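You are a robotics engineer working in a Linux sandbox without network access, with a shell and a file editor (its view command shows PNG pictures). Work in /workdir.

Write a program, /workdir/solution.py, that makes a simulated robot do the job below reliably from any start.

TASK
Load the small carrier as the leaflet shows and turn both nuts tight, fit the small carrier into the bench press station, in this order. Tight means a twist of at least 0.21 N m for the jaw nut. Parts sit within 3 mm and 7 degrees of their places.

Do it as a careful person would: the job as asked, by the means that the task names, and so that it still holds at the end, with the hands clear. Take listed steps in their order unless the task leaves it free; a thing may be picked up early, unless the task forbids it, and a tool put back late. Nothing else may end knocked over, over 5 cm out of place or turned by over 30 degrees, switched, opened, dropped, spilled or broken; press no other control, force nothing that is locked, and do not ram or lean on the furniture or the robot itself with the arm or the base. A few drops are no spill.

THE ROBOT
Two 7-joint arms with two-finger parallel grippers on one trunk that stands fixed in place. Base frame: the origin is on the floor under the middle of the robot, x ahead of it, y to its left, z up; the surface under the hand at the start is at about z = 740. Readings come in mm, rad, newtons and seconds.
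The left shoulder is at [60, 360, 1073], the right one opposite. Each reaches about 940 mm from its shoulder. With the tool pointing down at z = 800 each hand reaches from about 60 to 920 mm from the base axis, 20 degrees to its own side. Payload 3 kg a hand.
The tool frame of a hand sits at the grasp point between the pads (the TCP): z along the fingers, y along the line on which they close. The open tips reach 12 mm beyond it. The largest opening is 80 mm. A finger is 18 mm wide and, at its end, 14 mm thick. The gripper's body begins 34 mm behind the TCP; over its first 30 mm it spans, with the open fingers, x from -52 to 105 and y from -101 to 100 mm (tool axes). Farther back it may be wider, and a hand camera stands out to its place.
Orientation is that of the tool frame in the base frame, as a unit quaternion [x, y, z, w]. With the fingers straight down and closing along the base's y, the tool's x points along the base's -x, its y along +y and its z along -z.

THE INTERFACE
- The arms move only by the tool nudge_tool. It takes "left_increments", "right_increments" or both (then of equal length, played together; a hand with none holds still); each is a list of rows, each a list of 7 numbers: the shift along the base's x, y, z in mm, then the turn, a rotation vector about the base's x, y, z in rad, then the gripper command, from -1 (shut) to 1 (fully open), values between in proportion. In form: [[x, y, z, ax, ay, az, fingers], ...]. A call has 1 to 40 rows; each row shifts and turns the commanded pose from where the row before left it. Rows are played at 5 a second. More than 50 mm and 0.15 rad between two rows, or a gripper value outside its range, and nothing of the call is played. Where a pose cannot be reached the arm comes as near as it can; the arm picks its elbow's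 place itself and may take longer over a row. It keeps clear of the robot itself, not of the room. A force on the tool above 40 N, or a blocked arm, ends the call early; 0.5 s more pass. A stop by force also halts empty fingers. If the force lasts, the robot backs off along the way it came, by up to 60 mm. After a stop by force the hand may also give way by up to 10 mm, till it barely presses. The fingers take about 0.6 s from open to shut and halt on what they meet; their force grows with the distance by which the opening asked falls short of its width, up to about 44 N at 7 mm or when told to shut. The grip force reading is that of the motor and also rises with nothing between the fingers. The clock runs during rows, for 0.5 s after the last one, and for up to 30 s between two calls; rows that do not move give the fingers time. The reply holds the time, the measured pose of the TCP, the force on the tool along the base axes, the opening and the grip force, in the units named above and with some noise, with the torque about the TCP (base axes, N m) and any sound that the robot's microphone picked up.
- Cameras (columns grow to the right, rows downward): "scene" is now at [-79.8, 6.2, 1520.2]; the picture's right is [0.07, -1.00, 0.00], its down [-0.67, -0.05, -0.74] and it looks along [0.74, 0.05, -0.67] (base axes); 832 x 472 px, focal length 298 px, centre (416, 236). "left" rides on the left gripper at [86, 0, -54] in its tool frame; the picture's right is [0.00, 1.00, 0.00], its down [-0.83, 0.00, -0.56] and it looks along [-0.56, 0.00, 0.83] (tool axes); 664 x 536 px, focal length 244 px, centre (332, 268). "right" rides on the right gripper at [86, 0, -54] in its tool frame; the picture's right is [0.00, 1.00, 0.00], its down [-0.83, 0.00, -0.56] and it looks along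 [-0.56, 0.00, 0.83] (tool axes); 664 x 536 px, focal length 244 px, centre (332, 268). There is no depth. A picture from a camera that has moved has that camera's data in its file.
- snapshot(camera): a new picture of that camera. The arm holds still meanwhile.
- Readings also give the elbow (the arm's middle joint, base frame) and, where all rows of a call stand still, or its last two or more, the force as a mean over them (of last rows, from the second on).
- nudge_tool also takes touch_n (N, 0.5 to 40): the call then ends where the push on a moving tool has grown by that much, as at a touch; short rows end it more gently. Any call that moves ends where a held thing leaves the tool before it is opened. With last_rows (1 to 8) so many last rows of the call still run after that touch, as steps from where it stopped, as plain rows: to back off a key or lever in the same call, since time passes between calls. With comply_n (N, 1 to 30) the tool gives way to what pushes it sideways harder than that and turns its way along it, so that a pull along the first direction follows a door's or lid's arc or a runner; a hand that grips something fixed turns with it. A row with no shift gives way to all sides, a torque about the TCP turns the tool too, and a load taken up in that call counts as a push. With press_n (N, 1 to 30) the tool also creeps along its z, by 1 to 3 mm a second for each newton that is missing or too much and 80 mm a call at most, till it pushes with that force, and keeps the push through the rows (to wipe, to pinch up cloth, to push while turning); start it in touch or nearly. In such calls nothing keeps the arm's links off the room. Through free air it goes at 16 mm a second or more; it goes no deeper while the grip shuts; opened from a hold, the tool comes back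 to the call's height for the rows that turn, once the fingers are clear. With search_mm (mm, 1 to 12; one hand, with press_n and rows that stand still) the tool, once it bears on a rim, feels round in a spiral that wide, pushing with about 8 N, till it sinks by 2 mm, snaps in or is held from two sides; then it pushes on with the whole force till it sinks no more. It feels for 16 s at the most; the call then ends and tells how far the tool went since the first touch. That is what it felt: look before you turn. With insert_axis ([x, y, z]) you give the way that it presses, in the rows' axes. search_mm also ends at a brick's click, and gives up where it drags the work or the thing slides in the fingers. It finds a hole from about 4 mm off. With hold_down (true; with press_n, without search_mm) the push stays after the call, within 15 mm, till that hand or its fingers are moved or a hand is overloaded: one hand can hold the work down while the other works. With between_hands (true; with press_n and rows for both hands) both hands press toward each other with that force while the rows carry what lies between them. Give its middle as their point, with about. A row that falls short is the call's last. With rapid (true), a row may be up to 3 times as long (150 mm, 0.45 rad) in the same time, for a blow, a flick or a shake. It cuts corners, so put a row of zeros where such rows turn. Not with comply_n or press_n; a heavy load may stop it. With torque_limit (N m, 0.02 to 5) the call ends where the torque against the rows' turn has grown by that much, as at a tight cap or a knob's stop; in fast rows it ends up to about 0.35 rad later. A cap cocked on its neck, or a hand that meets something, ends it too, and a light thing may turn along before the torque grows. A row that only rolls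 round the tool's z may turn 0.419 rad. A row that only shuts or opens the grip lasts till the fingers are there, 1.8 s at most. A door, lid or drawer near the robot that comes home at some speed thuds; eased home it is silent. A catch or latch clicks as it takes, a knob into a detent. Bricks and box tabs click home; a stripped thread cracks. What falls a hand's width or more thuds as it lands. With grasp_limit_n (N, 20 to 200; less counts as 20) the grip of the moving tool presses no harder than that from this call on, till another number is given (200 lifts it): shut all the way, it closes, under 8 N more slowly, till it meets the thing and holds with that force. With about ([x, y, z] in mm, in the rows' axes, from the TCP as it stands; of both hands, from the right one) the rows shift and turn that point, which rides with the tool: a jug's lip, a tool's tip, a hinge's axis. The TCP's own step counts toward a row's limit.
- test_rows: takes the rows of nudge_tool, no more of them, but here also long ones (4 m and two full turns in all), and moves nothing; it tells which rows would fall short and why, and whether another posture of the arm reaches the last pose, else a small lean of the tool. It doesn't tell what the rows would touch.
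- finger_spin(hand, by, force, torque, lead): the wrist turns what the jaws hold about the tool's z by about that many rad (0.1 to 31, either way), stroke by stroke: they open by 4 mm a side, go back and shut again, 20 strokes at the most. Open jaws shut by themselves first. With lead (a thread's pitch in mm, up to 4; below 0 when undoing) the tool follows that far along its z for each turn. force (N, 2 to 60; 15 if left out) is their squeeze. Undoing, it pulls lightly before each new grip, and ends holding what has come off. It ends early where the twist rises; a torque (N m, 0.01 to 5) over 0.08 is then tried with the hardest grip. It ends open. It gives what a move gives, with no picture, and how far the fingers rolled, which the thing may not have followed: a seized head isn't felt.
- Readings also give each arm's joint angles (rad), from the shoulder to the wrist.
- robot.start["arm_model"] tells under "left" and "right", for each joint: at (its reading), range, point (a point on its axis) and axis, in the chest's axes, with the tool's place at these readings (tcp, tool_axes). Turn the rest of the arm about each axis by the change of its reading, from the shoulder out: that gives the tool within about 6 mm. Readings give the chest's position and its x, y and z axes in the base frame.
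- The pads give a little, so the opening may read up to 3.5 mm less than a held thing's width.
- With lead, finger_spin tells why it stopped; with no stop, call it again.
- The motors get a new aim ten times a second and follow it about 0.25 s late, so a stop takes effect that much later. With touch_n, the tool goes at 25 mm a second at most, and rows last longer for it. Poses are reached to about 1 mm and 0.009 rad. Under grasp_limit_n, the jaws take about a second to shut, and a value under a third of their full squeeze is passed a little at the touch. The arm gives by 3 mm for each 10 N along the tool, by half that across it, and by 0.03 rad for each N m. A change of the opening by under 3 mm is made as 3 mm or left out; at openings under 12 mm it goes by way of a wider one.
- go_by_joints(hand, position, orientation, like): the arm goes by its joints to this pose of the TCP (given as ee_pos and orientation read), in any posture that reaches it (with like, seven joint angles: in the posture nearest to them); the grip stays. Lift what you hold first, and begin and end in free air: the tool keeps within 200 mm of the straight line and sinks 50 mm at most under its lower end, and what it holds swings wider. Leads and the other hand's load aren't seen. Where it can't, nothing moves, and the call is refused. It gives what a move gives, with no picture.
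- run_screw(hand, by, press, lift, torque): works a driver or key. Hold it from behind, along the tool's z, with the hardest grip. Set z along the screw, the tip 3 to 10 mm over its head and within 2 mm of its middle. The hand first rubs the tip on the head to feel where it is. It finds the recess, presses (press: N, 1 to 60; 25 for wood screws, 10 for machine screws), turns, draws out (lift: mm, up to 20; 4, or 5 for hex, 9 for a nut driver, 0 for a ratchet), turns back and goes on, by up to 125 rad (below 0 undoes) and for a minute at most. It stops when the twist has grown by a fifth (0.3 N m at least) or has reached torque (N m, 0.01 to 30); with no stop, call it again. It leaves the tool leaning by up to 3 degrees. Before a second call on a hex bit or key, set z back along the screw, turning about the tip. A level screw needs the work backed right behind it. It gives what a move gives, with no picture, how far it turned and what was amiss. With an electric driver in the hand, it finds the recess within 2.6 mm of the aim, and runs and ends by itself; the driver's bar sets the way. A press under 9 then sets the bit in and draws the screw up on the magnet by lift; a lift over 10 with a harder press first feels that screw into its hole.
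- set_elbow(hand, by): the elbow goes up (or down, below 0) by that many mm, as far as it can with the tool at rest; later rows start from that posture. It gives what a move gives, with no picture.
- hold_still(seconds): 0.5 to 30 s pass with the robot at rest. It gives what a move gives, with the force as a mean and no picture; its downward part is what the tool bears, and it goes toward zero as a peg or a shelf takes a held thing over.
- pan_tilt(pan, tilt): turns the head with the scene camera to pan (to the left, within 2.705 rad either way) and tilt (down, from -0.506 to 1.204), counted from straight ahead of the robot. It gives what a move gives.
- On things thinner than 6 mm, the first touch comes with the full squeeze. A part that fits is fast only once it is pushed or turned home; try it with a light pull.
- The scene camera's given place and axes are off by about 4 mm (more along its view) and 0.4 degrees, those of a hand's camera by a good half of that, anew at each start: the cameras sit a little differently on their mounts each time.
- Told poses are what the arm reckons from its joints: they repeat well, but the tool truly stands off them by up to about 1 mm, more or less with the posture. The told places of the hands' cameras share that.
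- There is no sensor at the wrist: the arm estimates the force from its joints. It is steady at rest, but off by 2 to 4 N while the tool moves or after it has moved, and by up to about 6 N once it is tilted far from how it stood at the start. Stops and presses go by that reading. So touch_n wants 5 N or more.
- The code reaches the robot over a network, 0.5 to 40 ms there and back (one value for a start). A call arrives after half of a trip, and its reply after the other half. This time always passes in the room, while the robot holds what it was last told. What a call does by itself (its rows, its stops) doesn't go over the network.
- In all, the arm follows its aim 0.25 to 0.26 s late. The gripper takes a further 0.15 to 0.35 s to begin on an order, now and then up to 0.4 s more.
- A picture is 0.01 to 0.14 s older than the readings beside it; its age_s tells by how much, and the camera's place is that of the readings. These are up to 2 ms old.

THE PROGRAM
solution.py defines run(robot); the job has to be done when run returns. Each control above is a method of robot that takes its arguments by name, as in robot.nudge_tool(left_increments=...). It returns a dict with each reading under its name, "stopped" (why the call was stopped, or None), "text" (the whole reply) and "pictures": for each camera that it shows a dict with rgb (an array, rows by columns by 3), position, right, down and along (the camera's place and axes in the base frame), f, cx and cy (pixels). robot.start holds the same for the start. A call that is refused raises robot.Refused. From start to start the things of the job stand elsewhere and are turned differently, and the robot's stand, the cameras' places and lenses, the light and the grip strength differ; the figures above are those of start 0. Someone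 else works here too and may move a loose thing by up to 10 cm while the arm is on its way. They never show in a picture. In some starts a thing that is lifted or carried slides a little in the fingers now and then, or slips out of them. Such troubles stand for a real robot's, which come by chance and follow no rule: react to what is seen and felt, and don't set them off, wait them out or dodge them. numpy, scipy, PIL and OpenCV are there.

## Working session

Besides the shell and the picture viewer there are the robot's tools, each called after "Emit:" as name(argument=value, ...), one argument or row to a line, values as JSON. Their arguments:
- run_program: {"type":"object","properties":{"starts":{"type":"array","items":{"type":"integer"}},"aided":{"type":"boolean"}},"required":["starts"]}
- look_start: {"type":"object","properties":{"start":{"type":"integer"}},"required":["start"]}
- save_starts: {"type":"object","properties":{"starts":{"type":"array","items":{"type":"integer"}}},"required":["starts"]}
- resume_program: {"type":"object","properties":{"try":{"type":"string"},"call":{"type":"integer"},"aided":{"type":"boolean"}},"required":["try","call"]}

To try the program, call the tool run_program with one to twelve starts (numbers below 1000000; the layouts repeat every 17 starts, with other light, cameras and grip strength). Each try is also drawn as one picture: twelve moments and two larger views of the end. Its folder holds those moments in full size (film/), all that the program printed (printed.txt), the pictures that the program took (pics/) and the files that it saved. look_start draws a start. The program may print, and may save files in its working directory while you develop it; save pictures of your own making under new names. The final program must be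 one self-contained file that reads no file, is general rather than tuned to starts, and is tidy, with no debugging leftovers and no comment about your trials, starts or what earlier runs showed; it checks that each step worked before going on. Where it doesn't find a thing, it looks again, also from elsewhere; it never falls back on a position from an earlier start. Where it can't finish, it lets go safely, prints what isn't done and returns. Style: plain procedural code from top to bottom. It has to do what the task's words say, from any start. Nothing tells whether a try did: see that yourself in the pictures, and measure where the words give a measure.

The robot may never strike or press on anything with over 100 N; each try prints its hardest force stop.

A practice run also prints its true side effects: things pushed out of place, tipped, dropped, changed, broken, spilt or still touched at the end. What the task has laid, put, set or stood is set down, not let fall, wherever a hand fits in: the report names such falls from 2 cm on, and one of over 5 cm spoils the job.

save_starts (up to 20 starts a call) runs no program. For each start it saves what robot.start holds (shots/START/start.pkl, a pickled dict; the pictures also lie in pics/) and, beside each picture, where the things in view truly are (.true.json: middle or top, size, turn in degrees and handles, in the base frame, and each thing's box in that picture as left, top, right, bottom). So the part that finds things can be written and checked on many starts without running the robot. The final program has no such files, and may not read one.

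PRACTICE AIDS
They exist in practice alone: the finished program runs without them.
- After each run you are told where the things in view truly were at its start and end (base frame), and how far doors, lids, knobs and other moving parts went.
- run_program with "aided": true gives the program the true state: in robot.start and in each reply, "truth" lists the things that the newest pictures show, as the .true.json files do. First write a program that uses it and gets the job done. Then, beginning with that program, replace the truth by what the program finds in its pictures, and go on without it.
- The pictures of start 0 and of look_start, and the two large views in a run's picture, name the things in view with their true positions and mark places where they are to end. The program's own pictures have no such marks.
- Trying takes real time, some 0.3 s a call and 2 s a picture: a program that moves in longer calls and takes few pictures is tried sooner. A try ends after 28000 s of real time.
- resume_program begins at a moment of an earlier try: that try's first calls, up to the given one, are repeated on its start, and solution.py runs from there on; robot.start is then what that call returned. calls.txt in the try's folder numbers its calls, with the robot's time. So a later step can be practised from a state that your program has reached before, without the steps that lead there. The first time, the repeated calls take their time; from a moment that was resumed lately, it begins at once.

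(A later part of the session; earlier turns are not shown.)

Emit:
run_program(
  starts=[40,41,42,43,44,45],
  aided=true,
)

```text
start 40: the program ran to its end; ended at 1806 s after 1037 calls; force stops 0; side effects: none; picture: runs/031_start40/film.png
truly, at the start (base frame, mm): small carrier middle [711.0, 85.0, 789.0], turned -107.0 degrees; carrier dowel middle [668.0, 512.0, 757.0], turned -107.0 degrees; side plate middle [718.0, 471.0, 767.0], turned -107.0 degrees; carrier dowel middle [655.0, 469.0, 757.0], turned -107.0 degrees; side plate middle [689.0, 375.0, 767.0], turned -107.0 degrees; nylon pad middle [786.0, 333.0, 758.0], turned -107.0 degrees; finned head middle [822.0, 451.0, 781.0], turned -107.0 degrees; clamp jaw middle [775.0, -143.0, 763.0], turned -58.0 degrees; short guide middle [632.0, -153.0, 764.0], turned -58.0 degrees; guide drift middle [678.0, -228.0, 761.0], turned -58.0 degrees; short guide middle [655.0, -191.0, 764.0], turned -58.0 degrees; guide drift middle [702.0, -266.0, 761.0], turned -58.0 degrees; jaw nut middle [697.0, -144.0, 765.0], turned -58.0 degrees; jaw nut middle [739.0, -212.0, 765.0], turned -58.0 degrees; bench press station top [910.0, 90.0, 770.0], turned -90.0 degrees; jaw board middle [722.0, -175.0, 752.0], turned -58.0 degrees
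truly, at the end (base frame, mm): small carrier middle [910.0, 91.0, 819.0], turned -90.0 degrees; side plate middle [916.0, 91.0, 796.0], turned -89.0 degrees; finned head middle [960.0, 90.0, 817.0], turned -89.0 degrees; clamp jaw middle [960.0, 91.0, 849.0], turned -90.0 degrees; short guide middle [960.0, 108.0, 850.0], turned -58.0 degrees; guide drift middle [959.0, 109.0, 873.0], turned -90.0 degrees; short guide middle [960.0, 72.0, 850.0], turned -90.0 degrees; guide drift middle [960.0, 72.0, 873.0], turned -89.0 degrees; jaw nut middle [960.0, 25.0, 861.0], turned 178.0 degrees; jaw nut middle [959.0, 157.0, 861.0], turned -161.0 degrees; bench press station top [910.0, 90.0, 770.0], turned -90.0 degrees; head board middle [747.0, 410.0, 747.0], turned -107.0 degrees; jaw board middle [722.0, -175.0, 752.0], turned -58.0 degrees
_into_press
1707.5 c992 == slide_carrier
1716.6 c996   #996 follow_carrier stack (641.0 89.3 739.6 y-1.5 t0.1) share 0.76 | true-est [-0.6 -0.7] z [740.0, 838.0] yaw -1.0 tilt 0
1720.7 c998    l take_hold {'touch_n': 8} [534.   92.4 763.6] F [2.1, -0.7, -0.2] Tz 0.12 w 55.8 0.0  
1722.2 c999    l take_hold {} [534.   92.3 763.7] F [1.1, 0.2, 0.3] Tz 0.11 w 27.9 39.9  
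1727.7 c1001    l slide_carrier {} [691.3  89.4 763.7] F [0.4, -1.0, 0.5] Tz 0.11 w 56.1 0.0  
1731.0 c1005   #1005 follow_carrier stack (798.4 89.0 739.4 y-0.5 t0.1) share 0.69 | true-est [ 0.1 -0.4] z [740.0, 838.0] yaw 0.0 tilt 0
1733.2 c1006 == see_at_press
1735.7 c1009   #1009 see_at_press stack (798.6 89.0 738.9 y-0.1 t0.0) share 0.83 | true-est [-0.1 -0. ] z [740.0, 838.0] yaw 0.0 tilt 0
1735.7 c1009   #1009 see_at_press press (962.2 90.4 739.1 y0.0 t0.0) share 0.98 
1735.7 c1009 == nose_onto_bed
1747.3 c1011    l nose_onto_bed {'touch_n': 6} [799.   89.5 825.6] F [1.2, -0.1, -0.2] Tz 0.15 w 54.1 0.1 STOP  the force on the tool changed by as much as  
1749.9 c1013    l nose_onto_bed {} [798.6  89.5 826.6] F [0.2, 0.1, -0.5] Tz 0.41 w 35.7 40.2  
1759.4 c1016    l nose_onto_bed {'touch_n': 12} [844.7  89.7 852. ] F [-0.7, 1.0, -13.3] Tz 0.12 w 36.0 39.9  
1761.9 c1017    l nose_onto_bed {} [844.3  89.1 850.6] F [-0.1, 0.3, -1.0] Tz 0.13 w 53.7 0.1  
1763.4 c1018 == see_at_press
1767.3 c1021   #1021 see_at_press stack (860.4 89.2 763.2 y0.2 t10.3) share 0.78 | true-est [-0.9  0.1] z [738.0, 871.0] yaw 0.0 tilt 10
1767.3 c1021   #1021 see_at_press press (960.7 90.4 739.5 y0.0 t0.1) share 0.88 
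1767.3 c1021 == push_home
1778.0 c1024    l push_home {'touch_n': 8} [750.8  88.2 768. ] F [2.1, 0.1, 0.9] Tz 0.16 w 51.7 0.0  
1779.4 c1025    l push_home {} [750.6  89.1 768.3] F [0.8, 1.7, 1.3] Tz 0.08 w 27.9 40.7  
1787.2 c1027    l push_home {'touch_n': 17} [855.5  91.  799.9] F [0.5, 1.7, -7.6] Tz 0.11 w 27.9 39.6 STOP  the force on the tool changed by as much as  
1791.4 c1031    l push_home {} [853.4  90.6 795. ] F [0.7, 0.4, -1.9] Tz 0.1 w 52.0 0.0  
1793.2 c1032 == see_at_press
1795.9 c1035   #1035 see_at_press stack (959.5 91.0 768.7 y0.5 t0.6) share 0.81 | true-est [-0.5  0.5] z [770.0, 868.0] yaw 0.0 tilt 0
1795.9 c1035   #1035 see_at_press press (960.0 90.5 739.2 y0.0 t0.0) share 0.99 
1806.2 c1037   by joints left [-0.4 -0.3  0.4  2.6  0.1  0.8 -0.1] [-0.  -0.3  0.   2.6  0.   0.8 -0. ] 
Done: the carrier is loaded, its nuts are tight and it stands in the press.
1806.2 c1037 RETURNED

start 41: the program ran to its end; ended at 801 s after 532 calls; force stops 0; side effects: none; picture: runs/031_start41/film.png
truly, at the start (base frame, mm): small carrier middle [720.0, 102.0, 789.0], turned -118.0 degrees; carrier dowel middle [597.0, 465.0, 757.0], turned -95.0 degrees; side plate middle [654.0, 435.0, 767.0], turned -95.0 degrees; carrier dowel middle [593.0, 420.0, 757.0], turned -95.0 degrees; side plate middle [646.0, 335.0, 767.0], turned -95.0 degrees; nylon pad middle [750.0, 314.0, 758.0], turned -95.0 degrees; finned head middle [760.0, 438.0, 781.0], turned -95.0 degrees; clamp jaw middle [797.0, -176.0, 763.0], turned -102.0 degrees; short guide middle [687.0, -84.0, 764.0], turned -102.0 degrees; guide drift middle [668.0, -170.0, 761.0], turned -102.0 degrees; short guide middle [678.0, -127.0, 764.0], turned -102.0 degrees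; guide drift middle [659.0, -213.0, 761.0], turned -102.0 degrees; jaw nut middle [740.0, -122.0, 765.0], turned -102.0 degrees; jaw nut middle [723.0, -200.0, 765.0], turned -102.0 degrees; bench press station top [910.0, 90.0, 770.0], turned -90.0 degrees; jaw board middle [736.0, -162.0, 752.0], turned -102.0 degrees
truly, at the end (base frame, mm): small carrier middle [911.0, 88.0, 819.0], turned -90.0 degrees; side plate middle [917.0, 88.0, 796.0], turned -90.0 degrees; finned head middle [960.0, 88.0, 817.0], turned -90.0 degrees; clamp jaw middle [960.0, 88.0, 849.0], turned -90.0 degrees; short guide middle [961.0, 106.0, 850.0], turned -89.0 degrees; guide drift middle [960.0, 106.0, 873.0], turned -89.0 degrees; short guide middle [960.0, 70.0, 850.0], turned -90.0 degrees; guide drift middle [960.0, 70.0, 873.0], turned -90.0 degrees; jaw nut middle [960.0, 22.0, 861.0], turned -132.0 degrees; jaw nut middle [960.0, 154.0, 861.0], turned -152.0 degrees; bench press station top [910.0, 90.0, 770.0], turned -90.0 degrees; head board middle [695.0, 381.0, 747.0], turned -95.0 degrees; jaw board middle [736.0, -162.0, 752.0], turned -102.0 degrees
6 -0.2  0.9  0.2] [ 0.  -0.3 -0.   2.6 -0.   0.8  0. ] 
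 713.4 c491   #491 follow_carrier stack (637.2 86.1 738.9 y-1.2 t0.1) share 0.85 | true-est [-0.9 -0.1] z [740.0, 838.0] yaw -1.0 tilt 0
 717.5 c493    l take_hold {'touch_n': 8} [530.   88.3 764.2] F [3.7, -2.6, 0.2] Tz -0.13 w 55.9 0.1  
 718.8 c494    l take_hold {} [529.6  88.8 764.4] F [2.5, -3.0, 2.3] Tz 0.08 w 28.1 24.0  
 724.0 c496    l slide_carrier {} [689.8  88.5 764.6] F [1.3, -2.3, -0.8] Tz 0.09 w 55.9 0.1  
 727.5 c500   #500 follow_carrier stack (796.2 87.5 739.2 y-0.7 t0.2) share 0.83 | true-est [ 0.2 -0.3] z [740.0, 838.0] yaw 0.0 tilt 0
 729.5 c501 == see_at_press
 732.1 c504   #504 see_at_press stack (795.6 87.0 739.4 y-0.6 t0.4) share 0.92 | true-est [0.8 0.2] z [740.0, 838.0] yaw 0.0 tilt 0
 732.1 c504   #504 see_at_press press (959.7 89.1 738.4 y0.0 t0.0) share 0.99 
 732.1 c504 == nose_onto_bed
 743.8 c506    l nose_onto_bed {'touch_n': 6} [796.3  87.1 825.8] F [0.4, -1.8, -0.2] Tz -0.14 w 54.0 0.1 STOP  the force on the tool changed by as much as  
 746.4 c508    l nose_onto_bed {} [796.2  88.3 826.6] F [4.9, -2.4, -1.0] Tz -0.32 w 35.8 23.9  
 755.0 c511    l nose_onto_bed {'touch_n': 12} [841.9  89.6 851.4] F [-0.8, -1.6, -14.9] Tz -0.17 w 36.0 23.9  
 757.3 c512    l nose_onto_bed {} [841.   89.5 850.6] F [-1.0, -2.0, 0.2] Tz 0.05 w 54.0 0.0  
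 758.8 c513 == see_at_press
 762.8 c516   #516 see_at_press stack (856.5 88.6 763.5 y-0.1 t9.7) share 0.80 | true-est [0.5 0.1] z [738.0, 870.0] yaw 0.0 tilt 10
 762.8 c516   #516 see_at_press press (958.8 89.3 739.1 y-0.0 t0.0) share 0.91 
 762.8 c516 == push_home
 772.9 c519    l push_home {'touch_n': 8} [747.3  89.  769.3] F [0.7, -4.2, -1.6] Tz 0.12 w 51.8 0.0  
 774.2 c520    l push_home {} [747.2  89.2 769.1] F [0.4, -4.1, -1.7] Tz 0.1 w 28.1 23.9  
 782.0 c522    l push_home {'touch_n': 17} [855.2  89.4 797.7] F [-1.5, -2.3, -7.6] Tz -0.08 w 28.1 24.2 STOP  the force on the tool changed by as much as  
 786.2 c526    l push_home {} [853.3  89.2 794.7] F [1.6, -2.3, -0.1] Tz -0.05 w 52.1 0.1  
 788.0 c527 == see_at_press
 790.8 c530   #530 see_at_press stack (960.5 87.3 768.3 y-0.3 t0.3) share 0.89 | true-est [-0.   0.2] z [770.0, 868.0] yaw 0.0 tilt 0
 790.8 c530   #530 see_at_press press (959.5 89.3 738.8 y-0.0 t0.0) share 0.99 
 801.3 c532   by joints left [-0.4 -0.3  0.4  2.6  0.2  0.9 -0.1] [-0.  -0.3  0.   2.6  0.   0.8  0. ] 
Done: the carrier is loaded, its nuts are tight and it stands in the press.
 801.3 c532 RETURNED

start 42: the program ran to its end; ended at 1164 s after 670 calls; force stops 0; side effects: none; picture: runs/031_start42/film.png
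truly, at the start (base frame, mm): small carrier middle [677.0, 41.0, 789.0], turned -93.0 degrees; carrier dowel middle [615.0, 440.0, 757.0], turned -73.0 degrees; side plate middle [679.0, 433.0, 767.0], turned -73.0 degrees; carrier dowel middle [628.0, 397.0, 757.0], turned -73.0 degrees; side plate middle [708.0, 337.0, 767.0], turned -73.0 degrees; nylon pad middle [812.0, 356.0, 758.0], turned -73.0 degrees; finned head middle [776.0, 475.0, 781.0], turned -73.0 degrees; clamp jaw middle [873.0, -209.0, 763.0], turned -112.0 degrees; short guide middle [779.0, -101.0, 764.0], turned -112.0 degrees; guide drift middle [746.0, -183.0, 761.0], turned -112.0 degrees; short guide middle [763.0, -142.0, 764.0], turned -112.0 degrees; guide drift middle [730.0, -224.0, 761.0], turned -112.0 degrees; jaw nut middle [825.0, -147.0, 765.0], turned -112.0 degrees; jaw nut middle [796.0, -222.0, 765.0], turned -112.0 degrees; bench press station top [910.0, 90.0, 770.0], turned -90.0 degrees; jaw board middle [815.0, -186.0, 752.0], turned -112.0 degrees
truly, at the end (base frame, mm): small carrier middle [910.0, 91.0, 819.0], turned -90.0 degrees; side plate middle [916.0, 91.0, 796.0], turned -90.0 degrees; finned head middle [960.0, 91.0, 817.0], turned -90.0 degrees; clamp jaw middle [960.0, 91.0, 849.0], turned -90.0 degrees; short guide middle [960.0, 109.0, 850.0], turned -90.0 degrees; guide drift middle [960.0, 109.0, 873.0], turned -91.0 degrees; short guide middle [960.0, 73.0, 850.0], turned -89.0 degrees; guide drift middle [960.0, 73.0, 873.0], turned -78.0 degrees; jaw nut middle [960.0, 25.0, 861.0], turned -152.0 degrees; jaw nut middle [960.0, 157.0, 861.0], turned 176.0 degrees; bench press station top [910.0, 90.0, 770.0], turned -90.0 degrees; head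 board middle [737.0, 398.0, 747.0], turned -73.0 degrees
39.5 y-0.1 t0.3) share 0.89 | true-est [-0.4 -0.9] z [740.0, 838.0] yaw 0.0 tilt 0
1066.4 c628   #628 see_at_press press (961.2 91.4 739.0 y0.0 t0.0) share 1.00 
1066.4 c628 == nose_onto_bed
1079.1 c630    l nose_onto_bed {'touch_n': 6} [801.6  93.  825.7] F [0.5, 3.1, 0.3] Tz -0.05 w 54.0 0.2 STOP  the force on the tool changed by as much as  
1081.6 c632    l nose_onto_bed {} [801.7  92.7 827.1] F [-1.8, 3.4, 0.4] Tz -0.24 w 35.6 40.0  
1090.3 c635    l nose_onto_bed {'touch_n': 12} [843.7  90.9 852.1] F [-1.3, 2.3, -12.1] Tz 0.15 w 35.6 40.2  
1092.8 c636    l nose_onto_bed {} [842.9  90.9 851.6] F [0.2, 3.1, 1.3] Tz 0.01 w 53.6 0.1  
1094.3 c637 == see_at_press
1098.3 c640   #640 see_at_press stack (859.2 91.0 764.2 y-0.3 t10.3) share 0.87 | true-est [ 0.3 -1. ] z [738.0, 871.0] yaw 0.0 tilt 10
1098.3 c640   #640 see_at_press press (960.1 91.3 739.4 y-0.0 t0.1) share 0.90 
1098.3 c640 == push_home
1109.9 c643    l push_home {'touch_n': 8} [750.2  91.8 769.4] F [-0.4, 2.9, 1.1] Tz -0.05 w 51.8 0.0  
1111.2 c644    l push_home {} [749.5  92.1 769.1] F [-0.8, 2.3, 0.8] Tz -0.25 w 28.1 39.7  
1115.8 c646    l push_home {'touch_n': 19} [778.7  91.2 799.4] F [0.0, 1.6, 1.9] Tz 0.05 w 6.1 0.0 STOP  the held thing left the tool; the commanded  
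1120.2 c650    l push_home {} [778.5  91.3 798.7] F [0.5, 1.1, 0.4] Tz 0.03 w 52.2 0.0  
1122.0 c651 == see_at_press
1125.0 c654   #654 see_at_press stack (871.6 91.3 766.2 y-0.0 t10.8) share 0.78 | true-est [ 0.2 -1.2] z [738.0, 873.0] yaw 0.0 tilt 11
1125.0 c654   #654 see_at_press press (960.0 91.3 739.3 y-0.1 t0.0) share 0.94 
1125.0 c654 == push_home
1135.9 c657    l push_home {'touch_n': 8} [761.5  90.8 770.6] F [-1.2, 1.8, 0.5] Tz -0.13 w 51.8 0.1  
1137.9 c658    l push_home {} [761.4  90.9 770.6] F [-1.7, 1.8, 0.9] Tz -0.1 w 28.1 39.6  
1145.5 c660    l push_home {'touch_n': 21} [854.7  92.5 796.2] F [-3.4, 1.5, -7.4] Tz -0.01 w 28.1 40.1 STOP  the force on the tool changed by as much as  
1149.1 c664    l push_home {} [852.3  91.2 794.9] F [-0.6, 0.8, 0.3] Tz 0.03 w 51.8 0.0  
1150.8 c665 == see_at_press
1153.6 c668   #668 see_at_press stack (960.7 92.3 769.4 y0.5 t0.3) share 0.87 | true-est [-1.1 -0.7] z [770.0, 868.0] yaw 0.0 tilt 0
1153.6 c668   #668 see_at_press press (960.6 91.4 739.2 y0.0 t0.0) share 0.98 
1163.6 c670   by joints left [-0.4 -0.3  0.4  2.6  0.2  0.9 -0.1] [ 0.  -0.3 -0.   2.6 -0.   0.8  0. ] 
Done: the carrier is loaded, its nuts are tight and it stands in the press.
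1163.6 c670 RETURNED

start 43: the program ran to its end; ended at 798 s after 514 calls; force stops 0; side effects: none; picture: runs/031_start43/film.png
truly, at the start (base frame, mm): small carrier middle [707.0, 99.0, 789.0], turned -114.0 degrees; carrier dowel middle [602.0, 453.0, 757.0], turned -94.0 degrees; side plate middle [660.0, 424.0, 767.0], turned -94.0 degrees; carrier dowel middle [599.0, 408.0, 757.0], turned -94.0 degrees; side plate middle [654.0, 325.0, 767.0], turned -94.0 degrees; nylon pad middle [758.0, 306.0, 758.0], turned -94.0 degrees; finned head middle [766.0, 429.0, 781.0], turned -94.0 degrees; clamp jaw middle [852.0, -150.0, 763.0], turned -85.0 degrees; short guide middle [720.0, -95.0, 764.0], turned -85.0 degrees; guide drift middle [727.0, -182.0, 761.0], turned -85.0 degrees; short guide middle [723.0, -138.0, 764.0], turned -85.0 degrees; guide drift middle [730.0, -226.0, 761.0], turned -85.0 degrees; jaw nut middle [782.0, -116.0, 765.0], turned -85.0 degrees; jaw nut middle [788.0, -195.0, 765.0], turned -85.0 degrees; bench press station top [910.0, 90.0, 770.0], turned -90.0 degrees; head board middle [702.0, 371.0, 747.0], turned -94.0 degrees
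truly, at the end (base frame, mm): small carrier middle [910.0, 91.0, 819.0], turned -89.0 degrees; side plate middle [916.0, 91.0, 796.0], turned -89.0 degrees; finned head middle [959.0, 92.0, 817.0], turned -89.0 degrees; clamp jaw middle [959.0, 92.0, 849.0], turned -89.0 degrees; short guide middle [959.0, 110.0, 850.0], turned -90.0 degrees; guide drift middle [959.0, 110.0, 873.0], turned -90.0 degrees; short guide middle [960.0, 73.0, 850.0], turned -90.0 degrees; guide drift middle [959.0, 73.0, 873.0], turned -89.0 degrees; jaw nut middle [960.0, 25.0, 862.0], turned -34.0 degrees; jaw nut middle [959.0, 157.0, 861.0], turned 178.0 degrees; bench press station top [910.0, 90.0, 770.0], turned -90.0 degrees; head board middle [702.0, 371.0, 747.0], turned -94.0 degrees; jaw board middle [790.0, -155.0, 752.0], turned -85.0 degrees
 2.6 -0.2  0.9  0.2] [ 0.  -0.3  0.   2.6  0.   0.8  0. ] 
 708.3 c473   #473 follow_carrier stack (638.6 90.7 739.2 y-1.0 t0.1) share 0.84 | true-est [ 0.9 -0.5] z [740.0, 838.0] yaw -1.0 tilt 0
 712.3 c475    l take_hold {'touch_n': 8} [531.5  92.3 764.2] F [-1.2, 0.6, 0.2] Tz -0.06 w 56.0 0.1  
 713.6 c476    l take_hold {} [531.5  92.4 764.1] F [-1.7, 1.8, 0.5] Tz -0.18 w 27.9 41.3  
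 718.8 c478    l slide_carrier {} [691.7  90.8 764. ] F [-2.7, 0.1, -0.5] Tz 0.13 w 56.0 0.0  
 722.2 c482   #482 follow_carrier stack (798.1 90.5 738.9 y-0.3 t0.0) share 0.78 | true-est [ 0.4 -0.8] z [740.0, 838.0] yaw 0.0 tilt 0
 724.5 c483 == see_at_press
 727.2 c486   #486 see_at_press stack (798.6 90.2 738.8 y-0.5 t0.3) share 0.89 | true-est [ 0.1 -0.8] z [740.0, 838.0] yaw 0.0 tilt 0
 727.2 c486   #486 see_at_press press (961.7 91.4 738.7 y0.0 t0.0) share 0.98 
 727.2 c486 == nose_onto_bed
 739.1 c488    l nose_onto_bed {'touch_n': 6} [798.7  89.8 824.7] F [-0.4, 0.7, -0.3] Tz -0.04 w 53.8 0.0 STOP  the force on the tool changed by as much as  
 741.9 c490    l nose_onto_bed {} [798.5  89.7 825.9] F [1.1, -0.7, -0.6] Tz -0.08 w 35.8 41.2  
 750.8 c493    l nose_onto_bed {'touch_n': 12} [844.1  90.8 850.8] F [-1.3, 0.5, -16.4] Tz 0.27 w 35.8 41.2  
 752.9 c494    l nose_onto_bed {} [844.1  90.7 849.7] F [-1.0, 0.0, 0.4] Tz 0.16 w 53.8 0.0  
 754.4 c495 == see_at_press
 758.4 c498   #498 see_at_press stack (861.2 91.2 764.0 y0.2 t10.6) share 0.82 | true-est [ 0.5 -1. ] z [738.0, 871.0] yaw 0.0 tilt 10
 758.4 c498   #498 see_at_press press (960.8 91.3 739.2 y0.1 t0.0) share 0.84 
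 758.4 c498 == push_home
 769.8 c501    l push_home {'touch_n': 8} [751.7  91.  768.5] F [-1.2, 0.2, -2.2] Tz 0.15 w 51.8 0.1  
 771.2 c502    l push_home {} [751.6  91.1 768.3] F [0.4, 1.9, -1.8] Tz 0.13 w 27.9 40.5  
 779.0 c504    l push_home {'touch_n': 17} [854.9  91.7 798.9] F [1.4, 1.7, -9.0] Tz -0.21 w 27.9 40.9 STOP  the force on the tool changed by as much as  
 783.4 c508    l push_home {} [852.1  90.7 795.8] F [-0.5, 1.0, -0.7] Tz -0.09 w 51.8 0.2  
 785.3 c509 == see_at_press
 787.8 c512   #512 see_at_press stack (959.8 92.1 769.1 y0.5 t0.4) share 0.88 | true-est [ 0.  -0.6] z [770.0, 868.0] yaw 1.0 tilt 0
 787.8 c512   #512 see_at_press press (960.2 91.2 738.9 y0.0 t0.0) share 0.98 
 798.0 c514   by joints left [-0.4 -0.3  0.4  2.6  0.2  0.9 -0.1] [-0.  -0.3  0.   2.6 -0.   0.8  0. ] 
Done: the carrier is loaded, its nuts are tight and it stands in the press.
 798.0 c514 RETURNED

start 44: the program ran to its end; ended at 969 s after 629 calls; force stops 0; side effects: none; picture: runs/031_start44/film.png
truly, at the start (base frame, mm): small carrier middle [741.0, 86.0, 789.0], turned -81.0 degrees; carrier dowel middle [620.0, 402.0, 757.0], turned -74.0 degrees; side plate middle [685.0, 395.0, 767.0], turned -74.0 degrees; carrier dowel middle [632.0, 359.0, 757.0], turned -74.0 degrees; side plate middle [712.0, 298.0, 767.0], turned -74.0 degrees; nylon pad middle [816.0, 316.0, 758.0], turned -74.0 degrees; finned head middle [782.0, 435.0, 781.0], turned -74.0 degrees; clamp jaw middle [832.0, -147.0, 763.0], turned -87.0 degrees; short guide middle [702.0, -88.0, 764.0], turned -87.0 degrees; guide drift middle [707.0, -176.0, 761.0], turned -87.0 degrees; short guide middle [704.0, -132.0, 764.0], turned -87.0 degrees; guide drift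 middle [709.0, -220.0, 761.0], turned -87.0 degrees; jaw nut middle [763.0, -111.0, 765.0], turned -87.0 degrees; jaw nut middle [767.0, -191.0, 765.0], turned -87.0 degrees; bench press station top [910.0, 90.0, 770.0], turned -90.0 degrees; head board middle [741.0, 359.0, 747.0], turned -74.0 degrees
truly, at the end (base frame, mm): small carrier middle [909.0, 91.0, 819.0], turned -90.0 degrees; side plate middle [915.0, 92.0, 796.0], turned -90.0 degrees; finned head middle [959.0, 91.0, 817.0], turned -90.0 degrees; clamp jaw middle [959.0, 91.0, 849.0], turned -90.0 degrees; short guide middle [959.0, 109.0, 850.0], turned -90.0 degrees; guide drift middle [958.0, 109.0, 873.0], turned -90.0 degrees; short guide middle [958.0, 73.0, 850.0], turned -89.0 degrees; guide drift middle [958.0, 74.0, 873.0], turned -90.0 degrees; jaw nut middle [959.0, 25.0, 861.0], turned -156.0 degrees; jaw nut middle [959.0, 157.0, 861.0], turned -114.0 degrees; bench press station top [910.0, 90.0, 770.0], turned -90.0 degrees; head board middle [741.0, 359.0, 747.0], turned -74.0 degrees; jaw board middle [770.0, -151.0, 752.0], turned -87.0 degrees
0.3  
 890.8 c580    l push_home {'touch_n': 25} [854.5  91.7 793. ] F [-3.5, 2.6, -0.9] Tz -0.1 w 27.9 30.2 STOP  the force on the tool changed by as much as  
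 894.8 c584    l push_home {} [852.3  91.  793.1] F [-0.6, 0.2, -3.3] Tz 0.02 w 52.1 0.1  
 896.7 c585 == see_at_press
 899.3 c588   #588 see_at_press stack (958.8 92.2 768.5 y0.3 t0.2) share 0.78 | true-est [ 0.6 -0.9] z [770.0, 868.0] yaw 0.0 tilt 0
 899.3 c588   #588 see_at_press press (963.8 90.9 738.0 y0.1 t0.0) share 0.80 
 899.3 c588 == push_home
 910.3 c591    l push_home {'touch_n': 8} [851.6  91.8 793.1] F [-0.7, 1.1, -1.3] Tz 0.0 w 52.1 0.2  
 912.2 c592    l push_home {} [851.6  91.7 793.3] F [-0.9, 0.9, -0.4] Tz -0.06 w 27.9 30.2  
 914.2 c594    l push_home {'touch_n': 25} [855.3  91.8 793.3] F [-1.5, 1.5, -1.5] Tz -0.3 w 27.9 29.8 STOP  the force on the tool changed by as much as  
 917.8 c598    l push_home {} [852.5  90.1 797. ] F [-0.8, 0.4, -1.8] Tz -0.03 w 52.1 0.0  
 919.6 c599 == see_at_press
 922.1 c602   #602 see_at_press stack (958.6 91.9 768.4 y0.2 t0.2) share 0.79 | true-est [-0.3 -0.6] z [770.0, 868.0] yaw 0.0 tilt 0
 922.1 c602   #602 see_at_press press (964.1 90.8 737.9 y0.0 t0.0) share 0.78 
 922.1 c602 == push_home
 933.0 c605    l push_home {'touch_n': 8} [851.8  91.7 794. ] F [-0.6, 1.1, -1.6] Tz 0.08 w 52.1 0.0  
 934.3 c606    l push_home {} [851.8  91.3 794.5] F [-0.8, 1.0, -2.1] Tz 0.02 w 27.9 30.7  
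 936.5 c608    l push_home {'touch_n': 25} [855.2  91.4 794.4] F [-2.0, 2.4, -2.1] Tz -0.4 w 27.9 30.0 STOP  the force on the tool changed by as much as  
 940.0 c612    l push_home {} [852.2  89.5 795.5] F [0.2, 2.8, -3.0] Tz -0.1 w 52.1 0.1  
 941.7 c613 == see_at_press
 944.4 c616   #616 see_at_press stack (958.6 91.7 768.5 y0.2 t0.2) share 0.78 | true-est [-0.2 -0.3] z [770.0, 868.0] yaw 0.0 tilt 0
 944.4 c616   #616 see_at_press press (965.1 91.0 738.1 y0.1 t0.0) share 0.87 
 944.4 c616 == push_home
 955.4 c619    l push_home {'touch_n': 8} [851.3  91.3 794.1] F [-1.1, 1.3, -1.5] Tz 0.05 w 52.1 0.0  
 957.2 c620    l push_home {} [851.7  90.8 794.7] F [0.3, -0.5, -1.3] Tz 0.06 w 27.9 30.3  
 959.2 c622    l push_home {'touch_n': 25} [855.4  91.3 794.6] F [-0.5, 1.6, -2.1] Tz -0.02 w 27.9 29.9 STOP  the force on the tool changed by as much as  
 962.7 c626    l push_home {} [851.5  90.1 795.8] F [0.8, 0.7, -2.2] Tz -0.1 w 52.1 0.0  
Stopped: the carrier does not go home in the press. Not done: fitting into the press.
 964.4 c627 == wind_up
 969.1 c629 RETURNED

start 45: the program ran to its end; ended at 785 s after 520 calls; force stops 0; side effects: none; picture: runs/031_start45/film.png
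truly, at the start (base frame, mm): small carrier middle [716.0, 66.0, 789.0], turned -93.0 degrees; carrier dowel middle [676.0, 452.0, 757.0], turned -104.0 degrees; side plate middle [728.0, 412.0, 767.0], turned -104.0 degrees; carrier dowel middle [665.0, 408.0, 757.0], turned -104.0 degrees; side plate middle [703.0, 316.0, 767.0], turned -104.0 degrees; nylon pad middle [802.0, 278.0, 758.0], turned -104.0 degrees; finned head middle [833.0, 398.0, 781.0], turned -104.0 degrees; clamp jaw middle [859.0, -196.0, 763.0], turned -110.0 degrees; short guide middle [763.0, -90.0, 764.0], turned -110.0 degrees; guide drift middle [733.0, -172.0, 761.0], turned -110.0 degrees; short guide middle [748.0, -131.0, 764.0], turned -110.0 degrees; guide drift middle [718.0, -214.0, 761.0], turned -110.0 degrees; jaw nut middle [810.0, -135.0, 765.0], turned -110.0 degrees; jaw nut middle [783.0, -210.0, 765.0], turned -110.0 degrees; bench press station top [910.0, 90.0, 770.0], turned -90.0 degrees; head board middle [759.0, 353.0, 747.0], turned -104.0 degrees
truly, at the end (base frame, mm): small carrier middle [911.0, 91.0, 819.0], turned -89.0 degrees; side plate middle [917.0, 91.0, 796.0], turned -89.0 degrees; finned head middle [961.0, 90.0, 817.0], turned -89.0 degrees; clamp jaw middle [961.0, 91.0, 849.0], turned -90.0 degrees; short guide middle [961.0, 108.0, 850.0], turned -89.0 degrees; guide drift middle [961.0, 108.0, 873.0], turned -89.0 degrees; short guide middle [962.0, 72.0, 850.0], turned -90.0 degrees; guide drift middle [961.0, 73.0, 873.0], turned -90.0 degrees; jaw nut middle [962.0, 25.0, 861.0], turned -168.0 degrees; jaw nut middle [960.0, 157.0, 861.0], turned -131.0 degrees; bench press station top [910.0, 90.0, 770.0], turned -90.0 degrees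; head board middle [759.0, 353.0, 747.0], turned -104.0 degrees; jaw board middle [801.0, -174.0, 752.0], turned -110.0 degrees
 687.0 c475 == fit_into_press
 687.0 c475 == slide_carrier
 695.9 c479   #479 follow_carrier stack (640.7 87.7 740.2 y-0.7 t0.1) share 0.76 | true-est [-0.2 -0.3] z [740.0, 838.0] yaw -1.0 tilt 0
 699.9 c481    l take_hold {'touch_n': 8} [533.3  88.9 764.2] F [-2.9, -0.7, 1.6] Tz 0.08 w 55.9 0.1  
 701.3 c482    l take_hold {} [533.2  88.9 764.2] F [-1.3, -2.1, 1.6] Tz 0.07 w 28.1 38.0  
 706.7 c484    l slide_carrier {} [692.8  90.6 764.3] F [-0.9, 1.6, 0.3] Tz 0.0 w 55.9 0.1  
 710.2 c488   #488 follow_carrier stack (801.4 91.1 739.9 y0.1 t0.1) share 0.70 | true-est [-0.9  0. ] z [740.0, 838.0] yaw 0.0 tilt 0
 712.4 c489 == see_at_press
 715.2 c492   #492 see_at_press stack (801.3 91.6 739.5 y0.7 t0.3) share 0.78 | true-est [-0.8  0.2] z [740.0, 838.0] yaw 0.0 tilt 0
 715.2 c492   #492 see_at_press press (963.7 90.9 739.6 y0.1 t0.0) share 0.97 
 715.2 c492 == nose_onto_bed
 726.7 c494    l nose_onto_bed {'touch_n': 6} [801.1  90.2 826. ] F [-1.7, 0.2, 0.5] Tz 0.05 w 54.0 0.1 STOP  the force on the tool changed by as much as  
 728.8 c496    l nose_onto_bed {} [801.5  90.4 827.8] F [-3.7, -1.0, 1.5] Tz -0.11 w 35.9 38.0  
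 737.7 c499    l nose_onto_bed {'touch_n': 12} [845.9  88.7 853.3] F [-3.5, 0.2, -10.9] Tz 0.12 w 35.9 37.7  
 739.9 c500    l nose_onto_bed {} [845.2  88.8 853.2] F [-2.5, 1.2, -0.3] Tz 0.03 w 53.6 0.0  
 742.1 c501 == see_at_press
 746.1 c504   #504 see_at_press stack (862.4 89.5 764.8 y0.5 t10.4) share 0.77 | true-est [-0.9  0.3] z [738.0, 871.0] yaw 0.0 tilt 10
 746.1 c504   #504 see_at_press press (962.3 90.4 739.7 y0.2 t0.0) share 0.64 
 746.1 c504 == push_home
 756.2 c507    l push_home {'touch_n': 8} [752.7  89.7 768.8] F [-2.0, -0.6, -0.1] Tz 0.09 w 51.8 0.0  
 757.5 c508    l push_home {} [752.5  89.5 768.8] F [-1.8, -0.1, -0.1] Tz -0.23 w 28.1 37.8  
 765.4 c510    l push_home {'touch_n': 17} [856.1  91.9 797.7] F [-3.4, 0.1, -8.2] Tz -0.25 w 27.8 37.6 STOP  the force on the tool changed by as much as  
 769.9 c514    l push_home {} [854.5  90.1 795.2] F [-0.6, -2.9, -0.8] Tz 0.11 w 51.8 0.1  
 771.6 c515 == see_at_press
 774.2 c518   #518 see_at_press stack (962.8 91.6 770.4 y1.7 t0.7) share 0.75 | true-est [-1.9  1.1] z [770.0, 868.0] yaw 1.0 tilt 0
 774.2 c518   #518 see_at_press press (961.6 90.6 739.7 y0.2 t0.0) share 0.97 
 784.6 c520   by joints left [-0.4 -0.3  0.4  2.6  0.2  0.9 -0.1] [-0.  -0.3  0.   2.6  0.   0.8 -0. ] 
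Done: the carrier is loaded, its nuts are tight and it stands in the press.
 784.6 c520 RETURNED
```

```bash
cd /workdir; ./pl.sh 031_start44 470 600 | cut -c1-160
```

```text
 694.3 c471 #471 over_part drift (708.9 -220.2 745.3 y-177.2 t0.0) share 0.93 | true-est [0.1 0.2] z [745.0, 778.0] yaw 3.0 tilt 0
 698.0 c474 r pick {'touch_n': 8} [ 708.6 -220.1 771.9] F [0.3, -0.6, -0.3] Tz 0.16 w 25.0 0.0
 699.3 c475 r pick {} [ 708.7 -220.2 771.9] F [0.2, -0.2, 0.0] Tz 0.13 w 15.1 29.6
 706.2 c480 #480 see_hold drift (639.9 73.6 851.6 y179.0 t0.6) share 0.79 | true-est [0.1 0.4] z [851.0, 884.0] yaw -1.0 tilt 0
 706.2 c480 #480 see_hold drift (639.7 72.2 853.8 y179.0 t3.3) share 0.80 | true-est [0.3 1.8] z [851.0, 884.0] yaw -1.0 tilt 0
 706.2 c480 #480 follow_carrier stack (640.4 91.2 739.9 y-1.0 t0.1) share 0.89 | true-est [ 0.2 -0.1] z [740.0, 838.0] yaw -1.0 tilt 0
 710.0 c483 sunk err [ 1. -0.8 -0.7 -0. 0.3 -0. ]
 711.7 c484 r insert {'touch_n': 7} [641. 72.9 853.8] F [-1.5, -1.6, 3.8] Tz 0.16 w 15.1 31.1
 715.6 c488 #488 follow_carrier stack (640.4 91.0 739.9 y-0.9 t0.1) share 0.86 | true-est [0.2 0.1] z [740.0, 838.0] yaw -1.0 tilt 0
 715.6 c488 #488 seen_seated drift (640.5 72.7 827.2 y179.1 t0.6) share 0.93 | true-est [-0.5 0.3] z [827.0, 860.0] yaw -1.0 tilt 0
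 715.6 c488 == fit_into_press
 715.6 c488 == slide_carrier
 722.1 c490 by joints right [ 0.4 -0.3 -0.4 2.6 -0.2 0.8 0.1] [ 0. -0.3 -0. 2.6 -0. 0.8 0. ]
 726.0 c493 #493 follow_carrier stack (639.9 91.1 739.3 y-1.3 t0.0) share 0.71 | true-est [ 0.6 -0.2] z [740.0, 838.0] yaw -1.0 tilt 0
 730.2 c495 l take_hold {'touch_n': 8} [532.8 93.4 764.4] F [-1.2, -0.2, -0.8] Tz -0.06 w 56.1 0.0
 732.1 c496 l take_hold {} [532.4 93.1 764.6] F [0.9, -3.1, -1.8] Tz -0.13 w 27.9 30.2
 740.9 c502 #502 follow_carrier stack (797.8 91.1 739.2 y-0.6 t0.0) share 0.70 | true-est [-0.3 -0.6] z [740.0, 838.0] yaw 0.0 tilt 0
 743.0 c503 == see_at_press
 745.8 c506 #506 see_at_press stack (797.5 91.7 739.0 y-0.2 t0.2) share 0.83 | true-est [ 0.1 -0.8] z [740.0, 838.0] yaw 0.0 tilt 0
 745.8 c506 #506 see_at_press press (962.4 91.0 737.9 y-0.0 t0.0) share 0.94
 745.8 c506 == nose_onto_bed
 757.0 c508 l nose_onto_bed {'touch_n': 6} [798.3 91.3 825.7] F [-0.5, 1.6, -0.3] Tz 0.02 w 54.0 0.1 TOUCH
 768.6 c513 l nose_onto_bed {'touch_n': 12} [845. 90.8 854.1] F [-4.8, 1.1, -11.9] Tz 0.14 w 35.7 29.9
 773.5 c515 == see_at_press
 777.5 c518 #518 see_at_press stack (859.4 91.2 763.8 y0.4 t10.2) share 0.76 | true-est [1.1 0.2] z [738.0, 871.0] yaw 0.0 tilt 10
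 777.5 c518 #518 see_at_press press (960.5 90.7 738.7 y-0.1 t0.0) share 0.58
 777.5 c518 == push_home
 787.5 c521 l push_home {'touch_n': 8} [749.2 90.5 768.9] F [-0.7, 0.5, -0.6] Tz -0.06 w 51.9 0.0
 797.4 c524 l push_home {'touch_n': 17} [854.4 92.1 797.8] F [-3.4, 1.7, -7.8] Tz -0.05 w 27.9 30.2 TOUCH
 803.1 c529 == see_at_press
 805.7 c532 #532 see_at_press stack (959.1 92.0 768.6 y0.5 t0.2) share 0.77 | true-est [ 0.4 -0.3] z [770.0, 868.0] yaw 0.0 tilt 0
 805.7 c532 #532 see_at_press press (964.0 90.8 738.0 y0.0 t0.0) share 0.81
 805.7 c532 == push_home
 816.3 c535 l push_home {'touch_n': 8} [851.1 91.3 792.1] F [-1.3, 0.4, -0.5] Tz 0.01 w 52.1 0.0
 820.4 c538 l push_home {'touch_n': 19} [854. 91.6 792.3] F [-2.4, 0.7, -0.9] Tz -0.07 w 27.9 29.4 TOUCH
 826.6 c543 == see_at_press
 829.2 c546 #546 see_at_press stack (959.4 91.3 768.3 y0.6 t0.2) share 0.77 | true-est [-0.1 -0.6] z [770.0, 868.0] yaw 1.0 tilt 0
 829.2 c546 #546 see_at_press press (964.9 90.7 737.8 y0.1 t0.0) share 0.86
 829.2 c546 == push_home
 839.9 c549 l push_home {'touch_n': 8} [851.7 89.9 792.8] F [-0.6, 0.6, -2.1] Tz 0.01 w 52.1 0.1
 843.5 c552 l push_home {'touch_n': 21} [855.1 91.7 792.9] F [-1.1, 1.9, -3.1] Tz -0.07 w 27.9 29.8 TOUCH
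 849.4 c557 == see_at_press
 852.1 c560 #560 see_at_press stack (958.7 91.7 768.6 y0.5 t0.2) share 0.77 | true-est [-0.3 -0. ] z [770.0, 868.0] yaw 0.0 tilt 0
 852.1 c560 #560 see_at_press press (963.0 90.9 738.1 y0.2 t0.0) share 0.82
 852.1 c560 == push_home
 863.1 c563 l push_home {'touch_n': 8} [852.1 90.8 794.1] F [0.0, 2.4, -1.3] Tz -0.04 w 52.1 0.1
 866.6 c566 l push_home {'touch_n': 23} [855.2 91.5 793.6] F [-0.8, 0.6, -7.2] Tz -0.11 w 27.9 30.0 TOUCH
 873.0 c571 == see_at_press
 875.7 c574 #574 see_at_press stack (959.2 91.8 768.5 y0.9 t0.3) share 0.79 | true-est [0.2 0.1] z [770.0, 868.0] yaw 1.0 tilt 0
 875.7 c574 #574 see_at_press press (963.0 90.9 738.0 y0.1 t0.0) share 0.83
 875.7 c574 == push_home
 887.0 c577 l push_home {'touch_n': 8} [851.6 90.4 793.7] F [-0.6, 0.7, -1.7] Tz 0.12 w 52.1 0.0
 890.8 c580 l push_home {'touch_n': 25} [854.5 91.7 793. ] F [-3.5, 2.6, -0.9] Tz -0.1 w 27.9 30.2 TOUCH
 896.7 c585 == see_at_press
 899.3 c588 #588 see_at_press stack (958.8 92.2 768.5 y0.3 t0.2) share 0.78 | true-est [ 0.6 -0.9] z [770.0, 868.0] yaw 0.0 tilt 0
 899.3 c588 #588 see_at_press press (963.8 90.9 738.0 y0.1 t0.0) share 0.80
 899.3 c588 == push_home
 910.3 c591 l push_home {'touch_n': 8} [851.6 91.8 793.1] F [-0.7, 1.1, -1.3] Tz 0.0 w 52.1 0.2
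 914.2 c594 l push_home {'touch_n': 25} [855.3 91.8 793.3] F [-1.5, 1.5, -1.5] Tz -0.3 w 27.9 29.8 TOUCH
 919.6 c599 == see_at_press
Stopped: the carrier does not go home in the press. Not done: fitting into the press.
```

```bash
cd /workdir && for s in 40 42; do echo "--- $s"; ./pl.sh 031_start$s -s | cut -c1-170; done
```

```text
--- 40
 15.9 c13 == slide_carrier
 33.6 c26 == load left dowel left
 63.6 c47 == load right dowel left
 92.2 c67 == load nylon pad left
 121.4 c88 == load far side plate left
 146.1 c108 == load near side plate left
 174.2 c128 == load finned head left
 203.3 c148 == load clamp jaw right
 234.0 c169 == load left nut right
 260.4 c189 == load right nut right
 284.4 c209 == tighten_nuts
 284.4 c209 == slide_carrier
 488.4 c325 r tighten {'torque_limit': 0.28} [640. 24. 839.5] F [0.4, 0.5, 0.9] Tz 0.05 w 28.6 40.0 STOP the torque grew by the amount asked; the com
 509.9 c341 r tighten {'torque_limit': 0.28} [641.3 156.2 840.2] F [0.3, -0.8, 1.5] Tz 0.19 w 28.9 39.6 STOP the torque grew by the amount asked; the com
 527.6 c358 r tighten {'torque_limit': 0.28} [640.4 24.1 839.2] F [0.2, -0.8, 1.9] Tz 0.59 w 28.6 38.7 STOP the torque grew by the amount asked; the com
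 545.4 c374 r tighten {'torque_limit': 0.28} [642. 155.8 840.1] F [-0.3, -0.4, 2.2] Tz -0.04 w 28.9 39.9 STOP the torque grew by the amount asked; the com
 561.8 c390 r tighten {'torque_limit': 0.28} [640.2 24.3 839.8] F [0.8, 2.0, 1.8] Tz -0.18 w 28.6 40.2 STOP the torque grew by the amount asked; the com
 578.1 c406 r tighten {'torque_limit': 0.28} [641.9 155.4 839.9] F [0.5, 2.1, 1.7] Tz 0.27 w 28.2 39.5 STOP the torque grew by the amount asked; the com
 587.9 c416 == load left guide right
 664.5 c462 == put_on_bench right
 738.4 c497 refine 3 guide (751.3 -11.0 760.9 y15.1 t0.0) share 0.91 | true-est [-0.3 0. ] z [740.0, 780.0] yaw 195.0 tilt 0
 817.9 c538 == put_on_bench right
 892.6 c573 refine 3 guide (650.6 -50.3 760.6 y173.1 t0.2) share 0.93 | true-est [-0.6 0.3] z [740.0, 780.0] yaw -1.0 tilt 0
 923.2 c587 == put_on_bench right
 998.8 c622 refine 3 guide (651.3 -50.0 760.4 y-0.0 t0.2) share 0.90 | true-est [-0.3 -0. ] z [740.0, 780.0] yaw 6.0 tilt 0
1027.5 c636 == put_on_bench right
1104.5 c671 refine 3 guide (650.8 -49.7 760.8 y173.1 t0.1) share 0.92 | true-est [ 0.2 -0.3] z [740.0, 780.0] yaw -24.0 tilt 0
1148.9 c694 == put_on_bench right
1221.0 c729 refine 3 guide (650.6 -49.7 760.6 y166.1 t0.6) share 0.89 | true-est [-0.6 -0.3] z [740.0, 780.0] yaw -18.0 tilt 0
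1295.7 c770 == put_on_bench right
1367.5 c805 refine 3 guide (651.6 -49.8 760.6 y166.1 t0.2) share 0.91 | true-est [-0.6 -0.2] z [740.0, 780.0] yaw -3.0 tilt 0
1397.5 c819 == put_on_bench right
1469.8 c854 refine 3 guide (651.0 -49.5 760.7 y173.1 t0.1) share 0.92 | true-est [-0. -0.5] z [740.0, 780.0] yaw 11.0 tilt 0
1499.4 c868 == put_on_bench right
1571.1 c903 refine 3 guide (650.7 -49.8 760.6 y166.1 t0.2) share 0.90 | true-est [-0.7 -0.2] z [740.0, 780.0] yaw 19.0 tilt 0
1626.7 c932 == load right guide right
1654.0 c952 == load left drift right
1680.6 c972 == load right drift right
1707.5 c992 == fit_into_press
1707.5 c992 == slide_carrier
1735.7 c1009 == nose_onto_bed
1767.3 c1021 == push_home
Done: the carrier is loaded, its nuts are tight and it stands in the press.
1806.2 c1037 RETURNED
--- 42
 15.9 c13 == slide_carrier
 32.9 c26 == load left dowel left
 58.9 c46 == load right dowel left
 91.4 c67 == load nylon pad left
 106.7 c76 l carry {} [786.3 250.6 778. ] F [0.9, 2.3, 0.1] Tz -0.03 w 0.0 19.8 STOP the held thing left the tool; the commanded
 106.7 c76 == put_on_bench left
 164.2 c101 refine 3 pad (796.6 285.3 757.7 y12.0 t16.3) share 0.98 | true-est [ 0.4 -0.3] z [740.0, 776.0] yaw 12.0 tilt 16
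 164.2 c101 grasp [796.3 287.6 767.9 15.6 4.7 -78. ] in part [ 0. 5. 13.] z [ 0. -0. -1.] y [1. 0. 0.] w 52
 183.1 c107 l carry {} [689. 96.1 793.7] F [-2.7, 3.5, -0.7] Tz 0.13 w 0.0 21.8 STOP the held thing left the tool; the commanded
 183.1 c107 == put_on_bench left
 239.1 c129 refine 3 pad (741.6 85.7 743.8 y0.5 t0.2) share 0.96 | true-est [ 0.4 -0.7] z [740.0, 748.0] yaw 0.0 tilt 0
 239.1 c129 == drag_clear left pad
 307.0 c154 refine 3 pad (769.5 85.1 743.8 y0.6 t0.2) share 0.97 | true-est [-0.5 -0.1] z [740.0, 748.0] yaw 1.0 tilt 0
 335.1 c172 == load far side plate left
 359.5 c192 == load near side plate left
 385.7 c212 == load finned head left
 399.7 c221 l carry {} [770.2 394.5 816.9] F [-0.6, 2.6, -0.6] Tz 0.01 w 0.0 31.1 STOP the held thing left the tool; the commanded
 399.7 c221 == put_on_bench left
 454.8 c243 refine 3 head (776.0 451.4 780.5 y14.1 t0.1) share 0.85 | true-est [-0. -0.4] z [754.0, 808.0] yaw 14.0 tilt 0
 490.8 c260 == load clamp jaw right
 499.7 c264 == draw_closer right
 518.8 c274 == draw_closer right
 556.7 c298 == load left nut right
 582.5 c318 == load right nut right
 607.1 c338 == tighten_nuts
 607.1 c338 == slide_carrier
 824.3 c458 r tighten {'torque_limit': 0.28} [641.9 155.7 838.9] F [0.4, 0.3, 0.8] Tz -0.11 w 28.4 39.7 STOP the torque grew by the amount asked; the com
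 849.1 c475 r tighten {'torque_limit': 0.28} [640. 22.8 839.4] F [-1.5, -3.5, 0.1] Tz -0.14 w 28.4 39.6 STOP the torque grew by the amount asked; the com
 868.2 c492 r tighten {'torque_limit': 0.28} [641.4 155.1 839. ] F [1.2, -1.0, 0.4] Tz -0.2 w 29.2 39.5 STOP the torque grew by the amount asked; the com
 884.3 c508 r tighten {'torque_limit': 0.28} [639.7 23.2 839.4] F [1.3, -0.6, 0.0] Tz -0.22 w 28.4 40.1 STOP the torque grew by the amount asked; the com
 894.0 c518 == load left guide right
 928.8 c540 == load right guide right
 956.1 c560 == load left drift right
 983.0 c580 == load right drift right
1010.5 c600 == fit_into_press
1010.5 c600 == slide_carrier
1042.8 c618 == nose_onto_bed
1059.3 c623 l nose_onto_bed {} [787.4 91.7 840.3] F [0.7, 2.9, -0.8] Tz 0.05 w 0.0 30.7 STOP the held thing left the tool; the commanded
1066.4 c628 == nose_onto_bed
1098.3 c640 == push_home
1115.8 c646 l push_home {'touch_n': 19} [778.7 91.2 799.4] F [0.0, 1.6, 1.9] Tz 0.05 w 6.1 0.0 STOP the held thing left the tool; the commanded
1125.0 c654 == push_home
Done: the carrier is loaded, its nuts are tight and it stands in the press.
1163.6 c670 RETURNED
```

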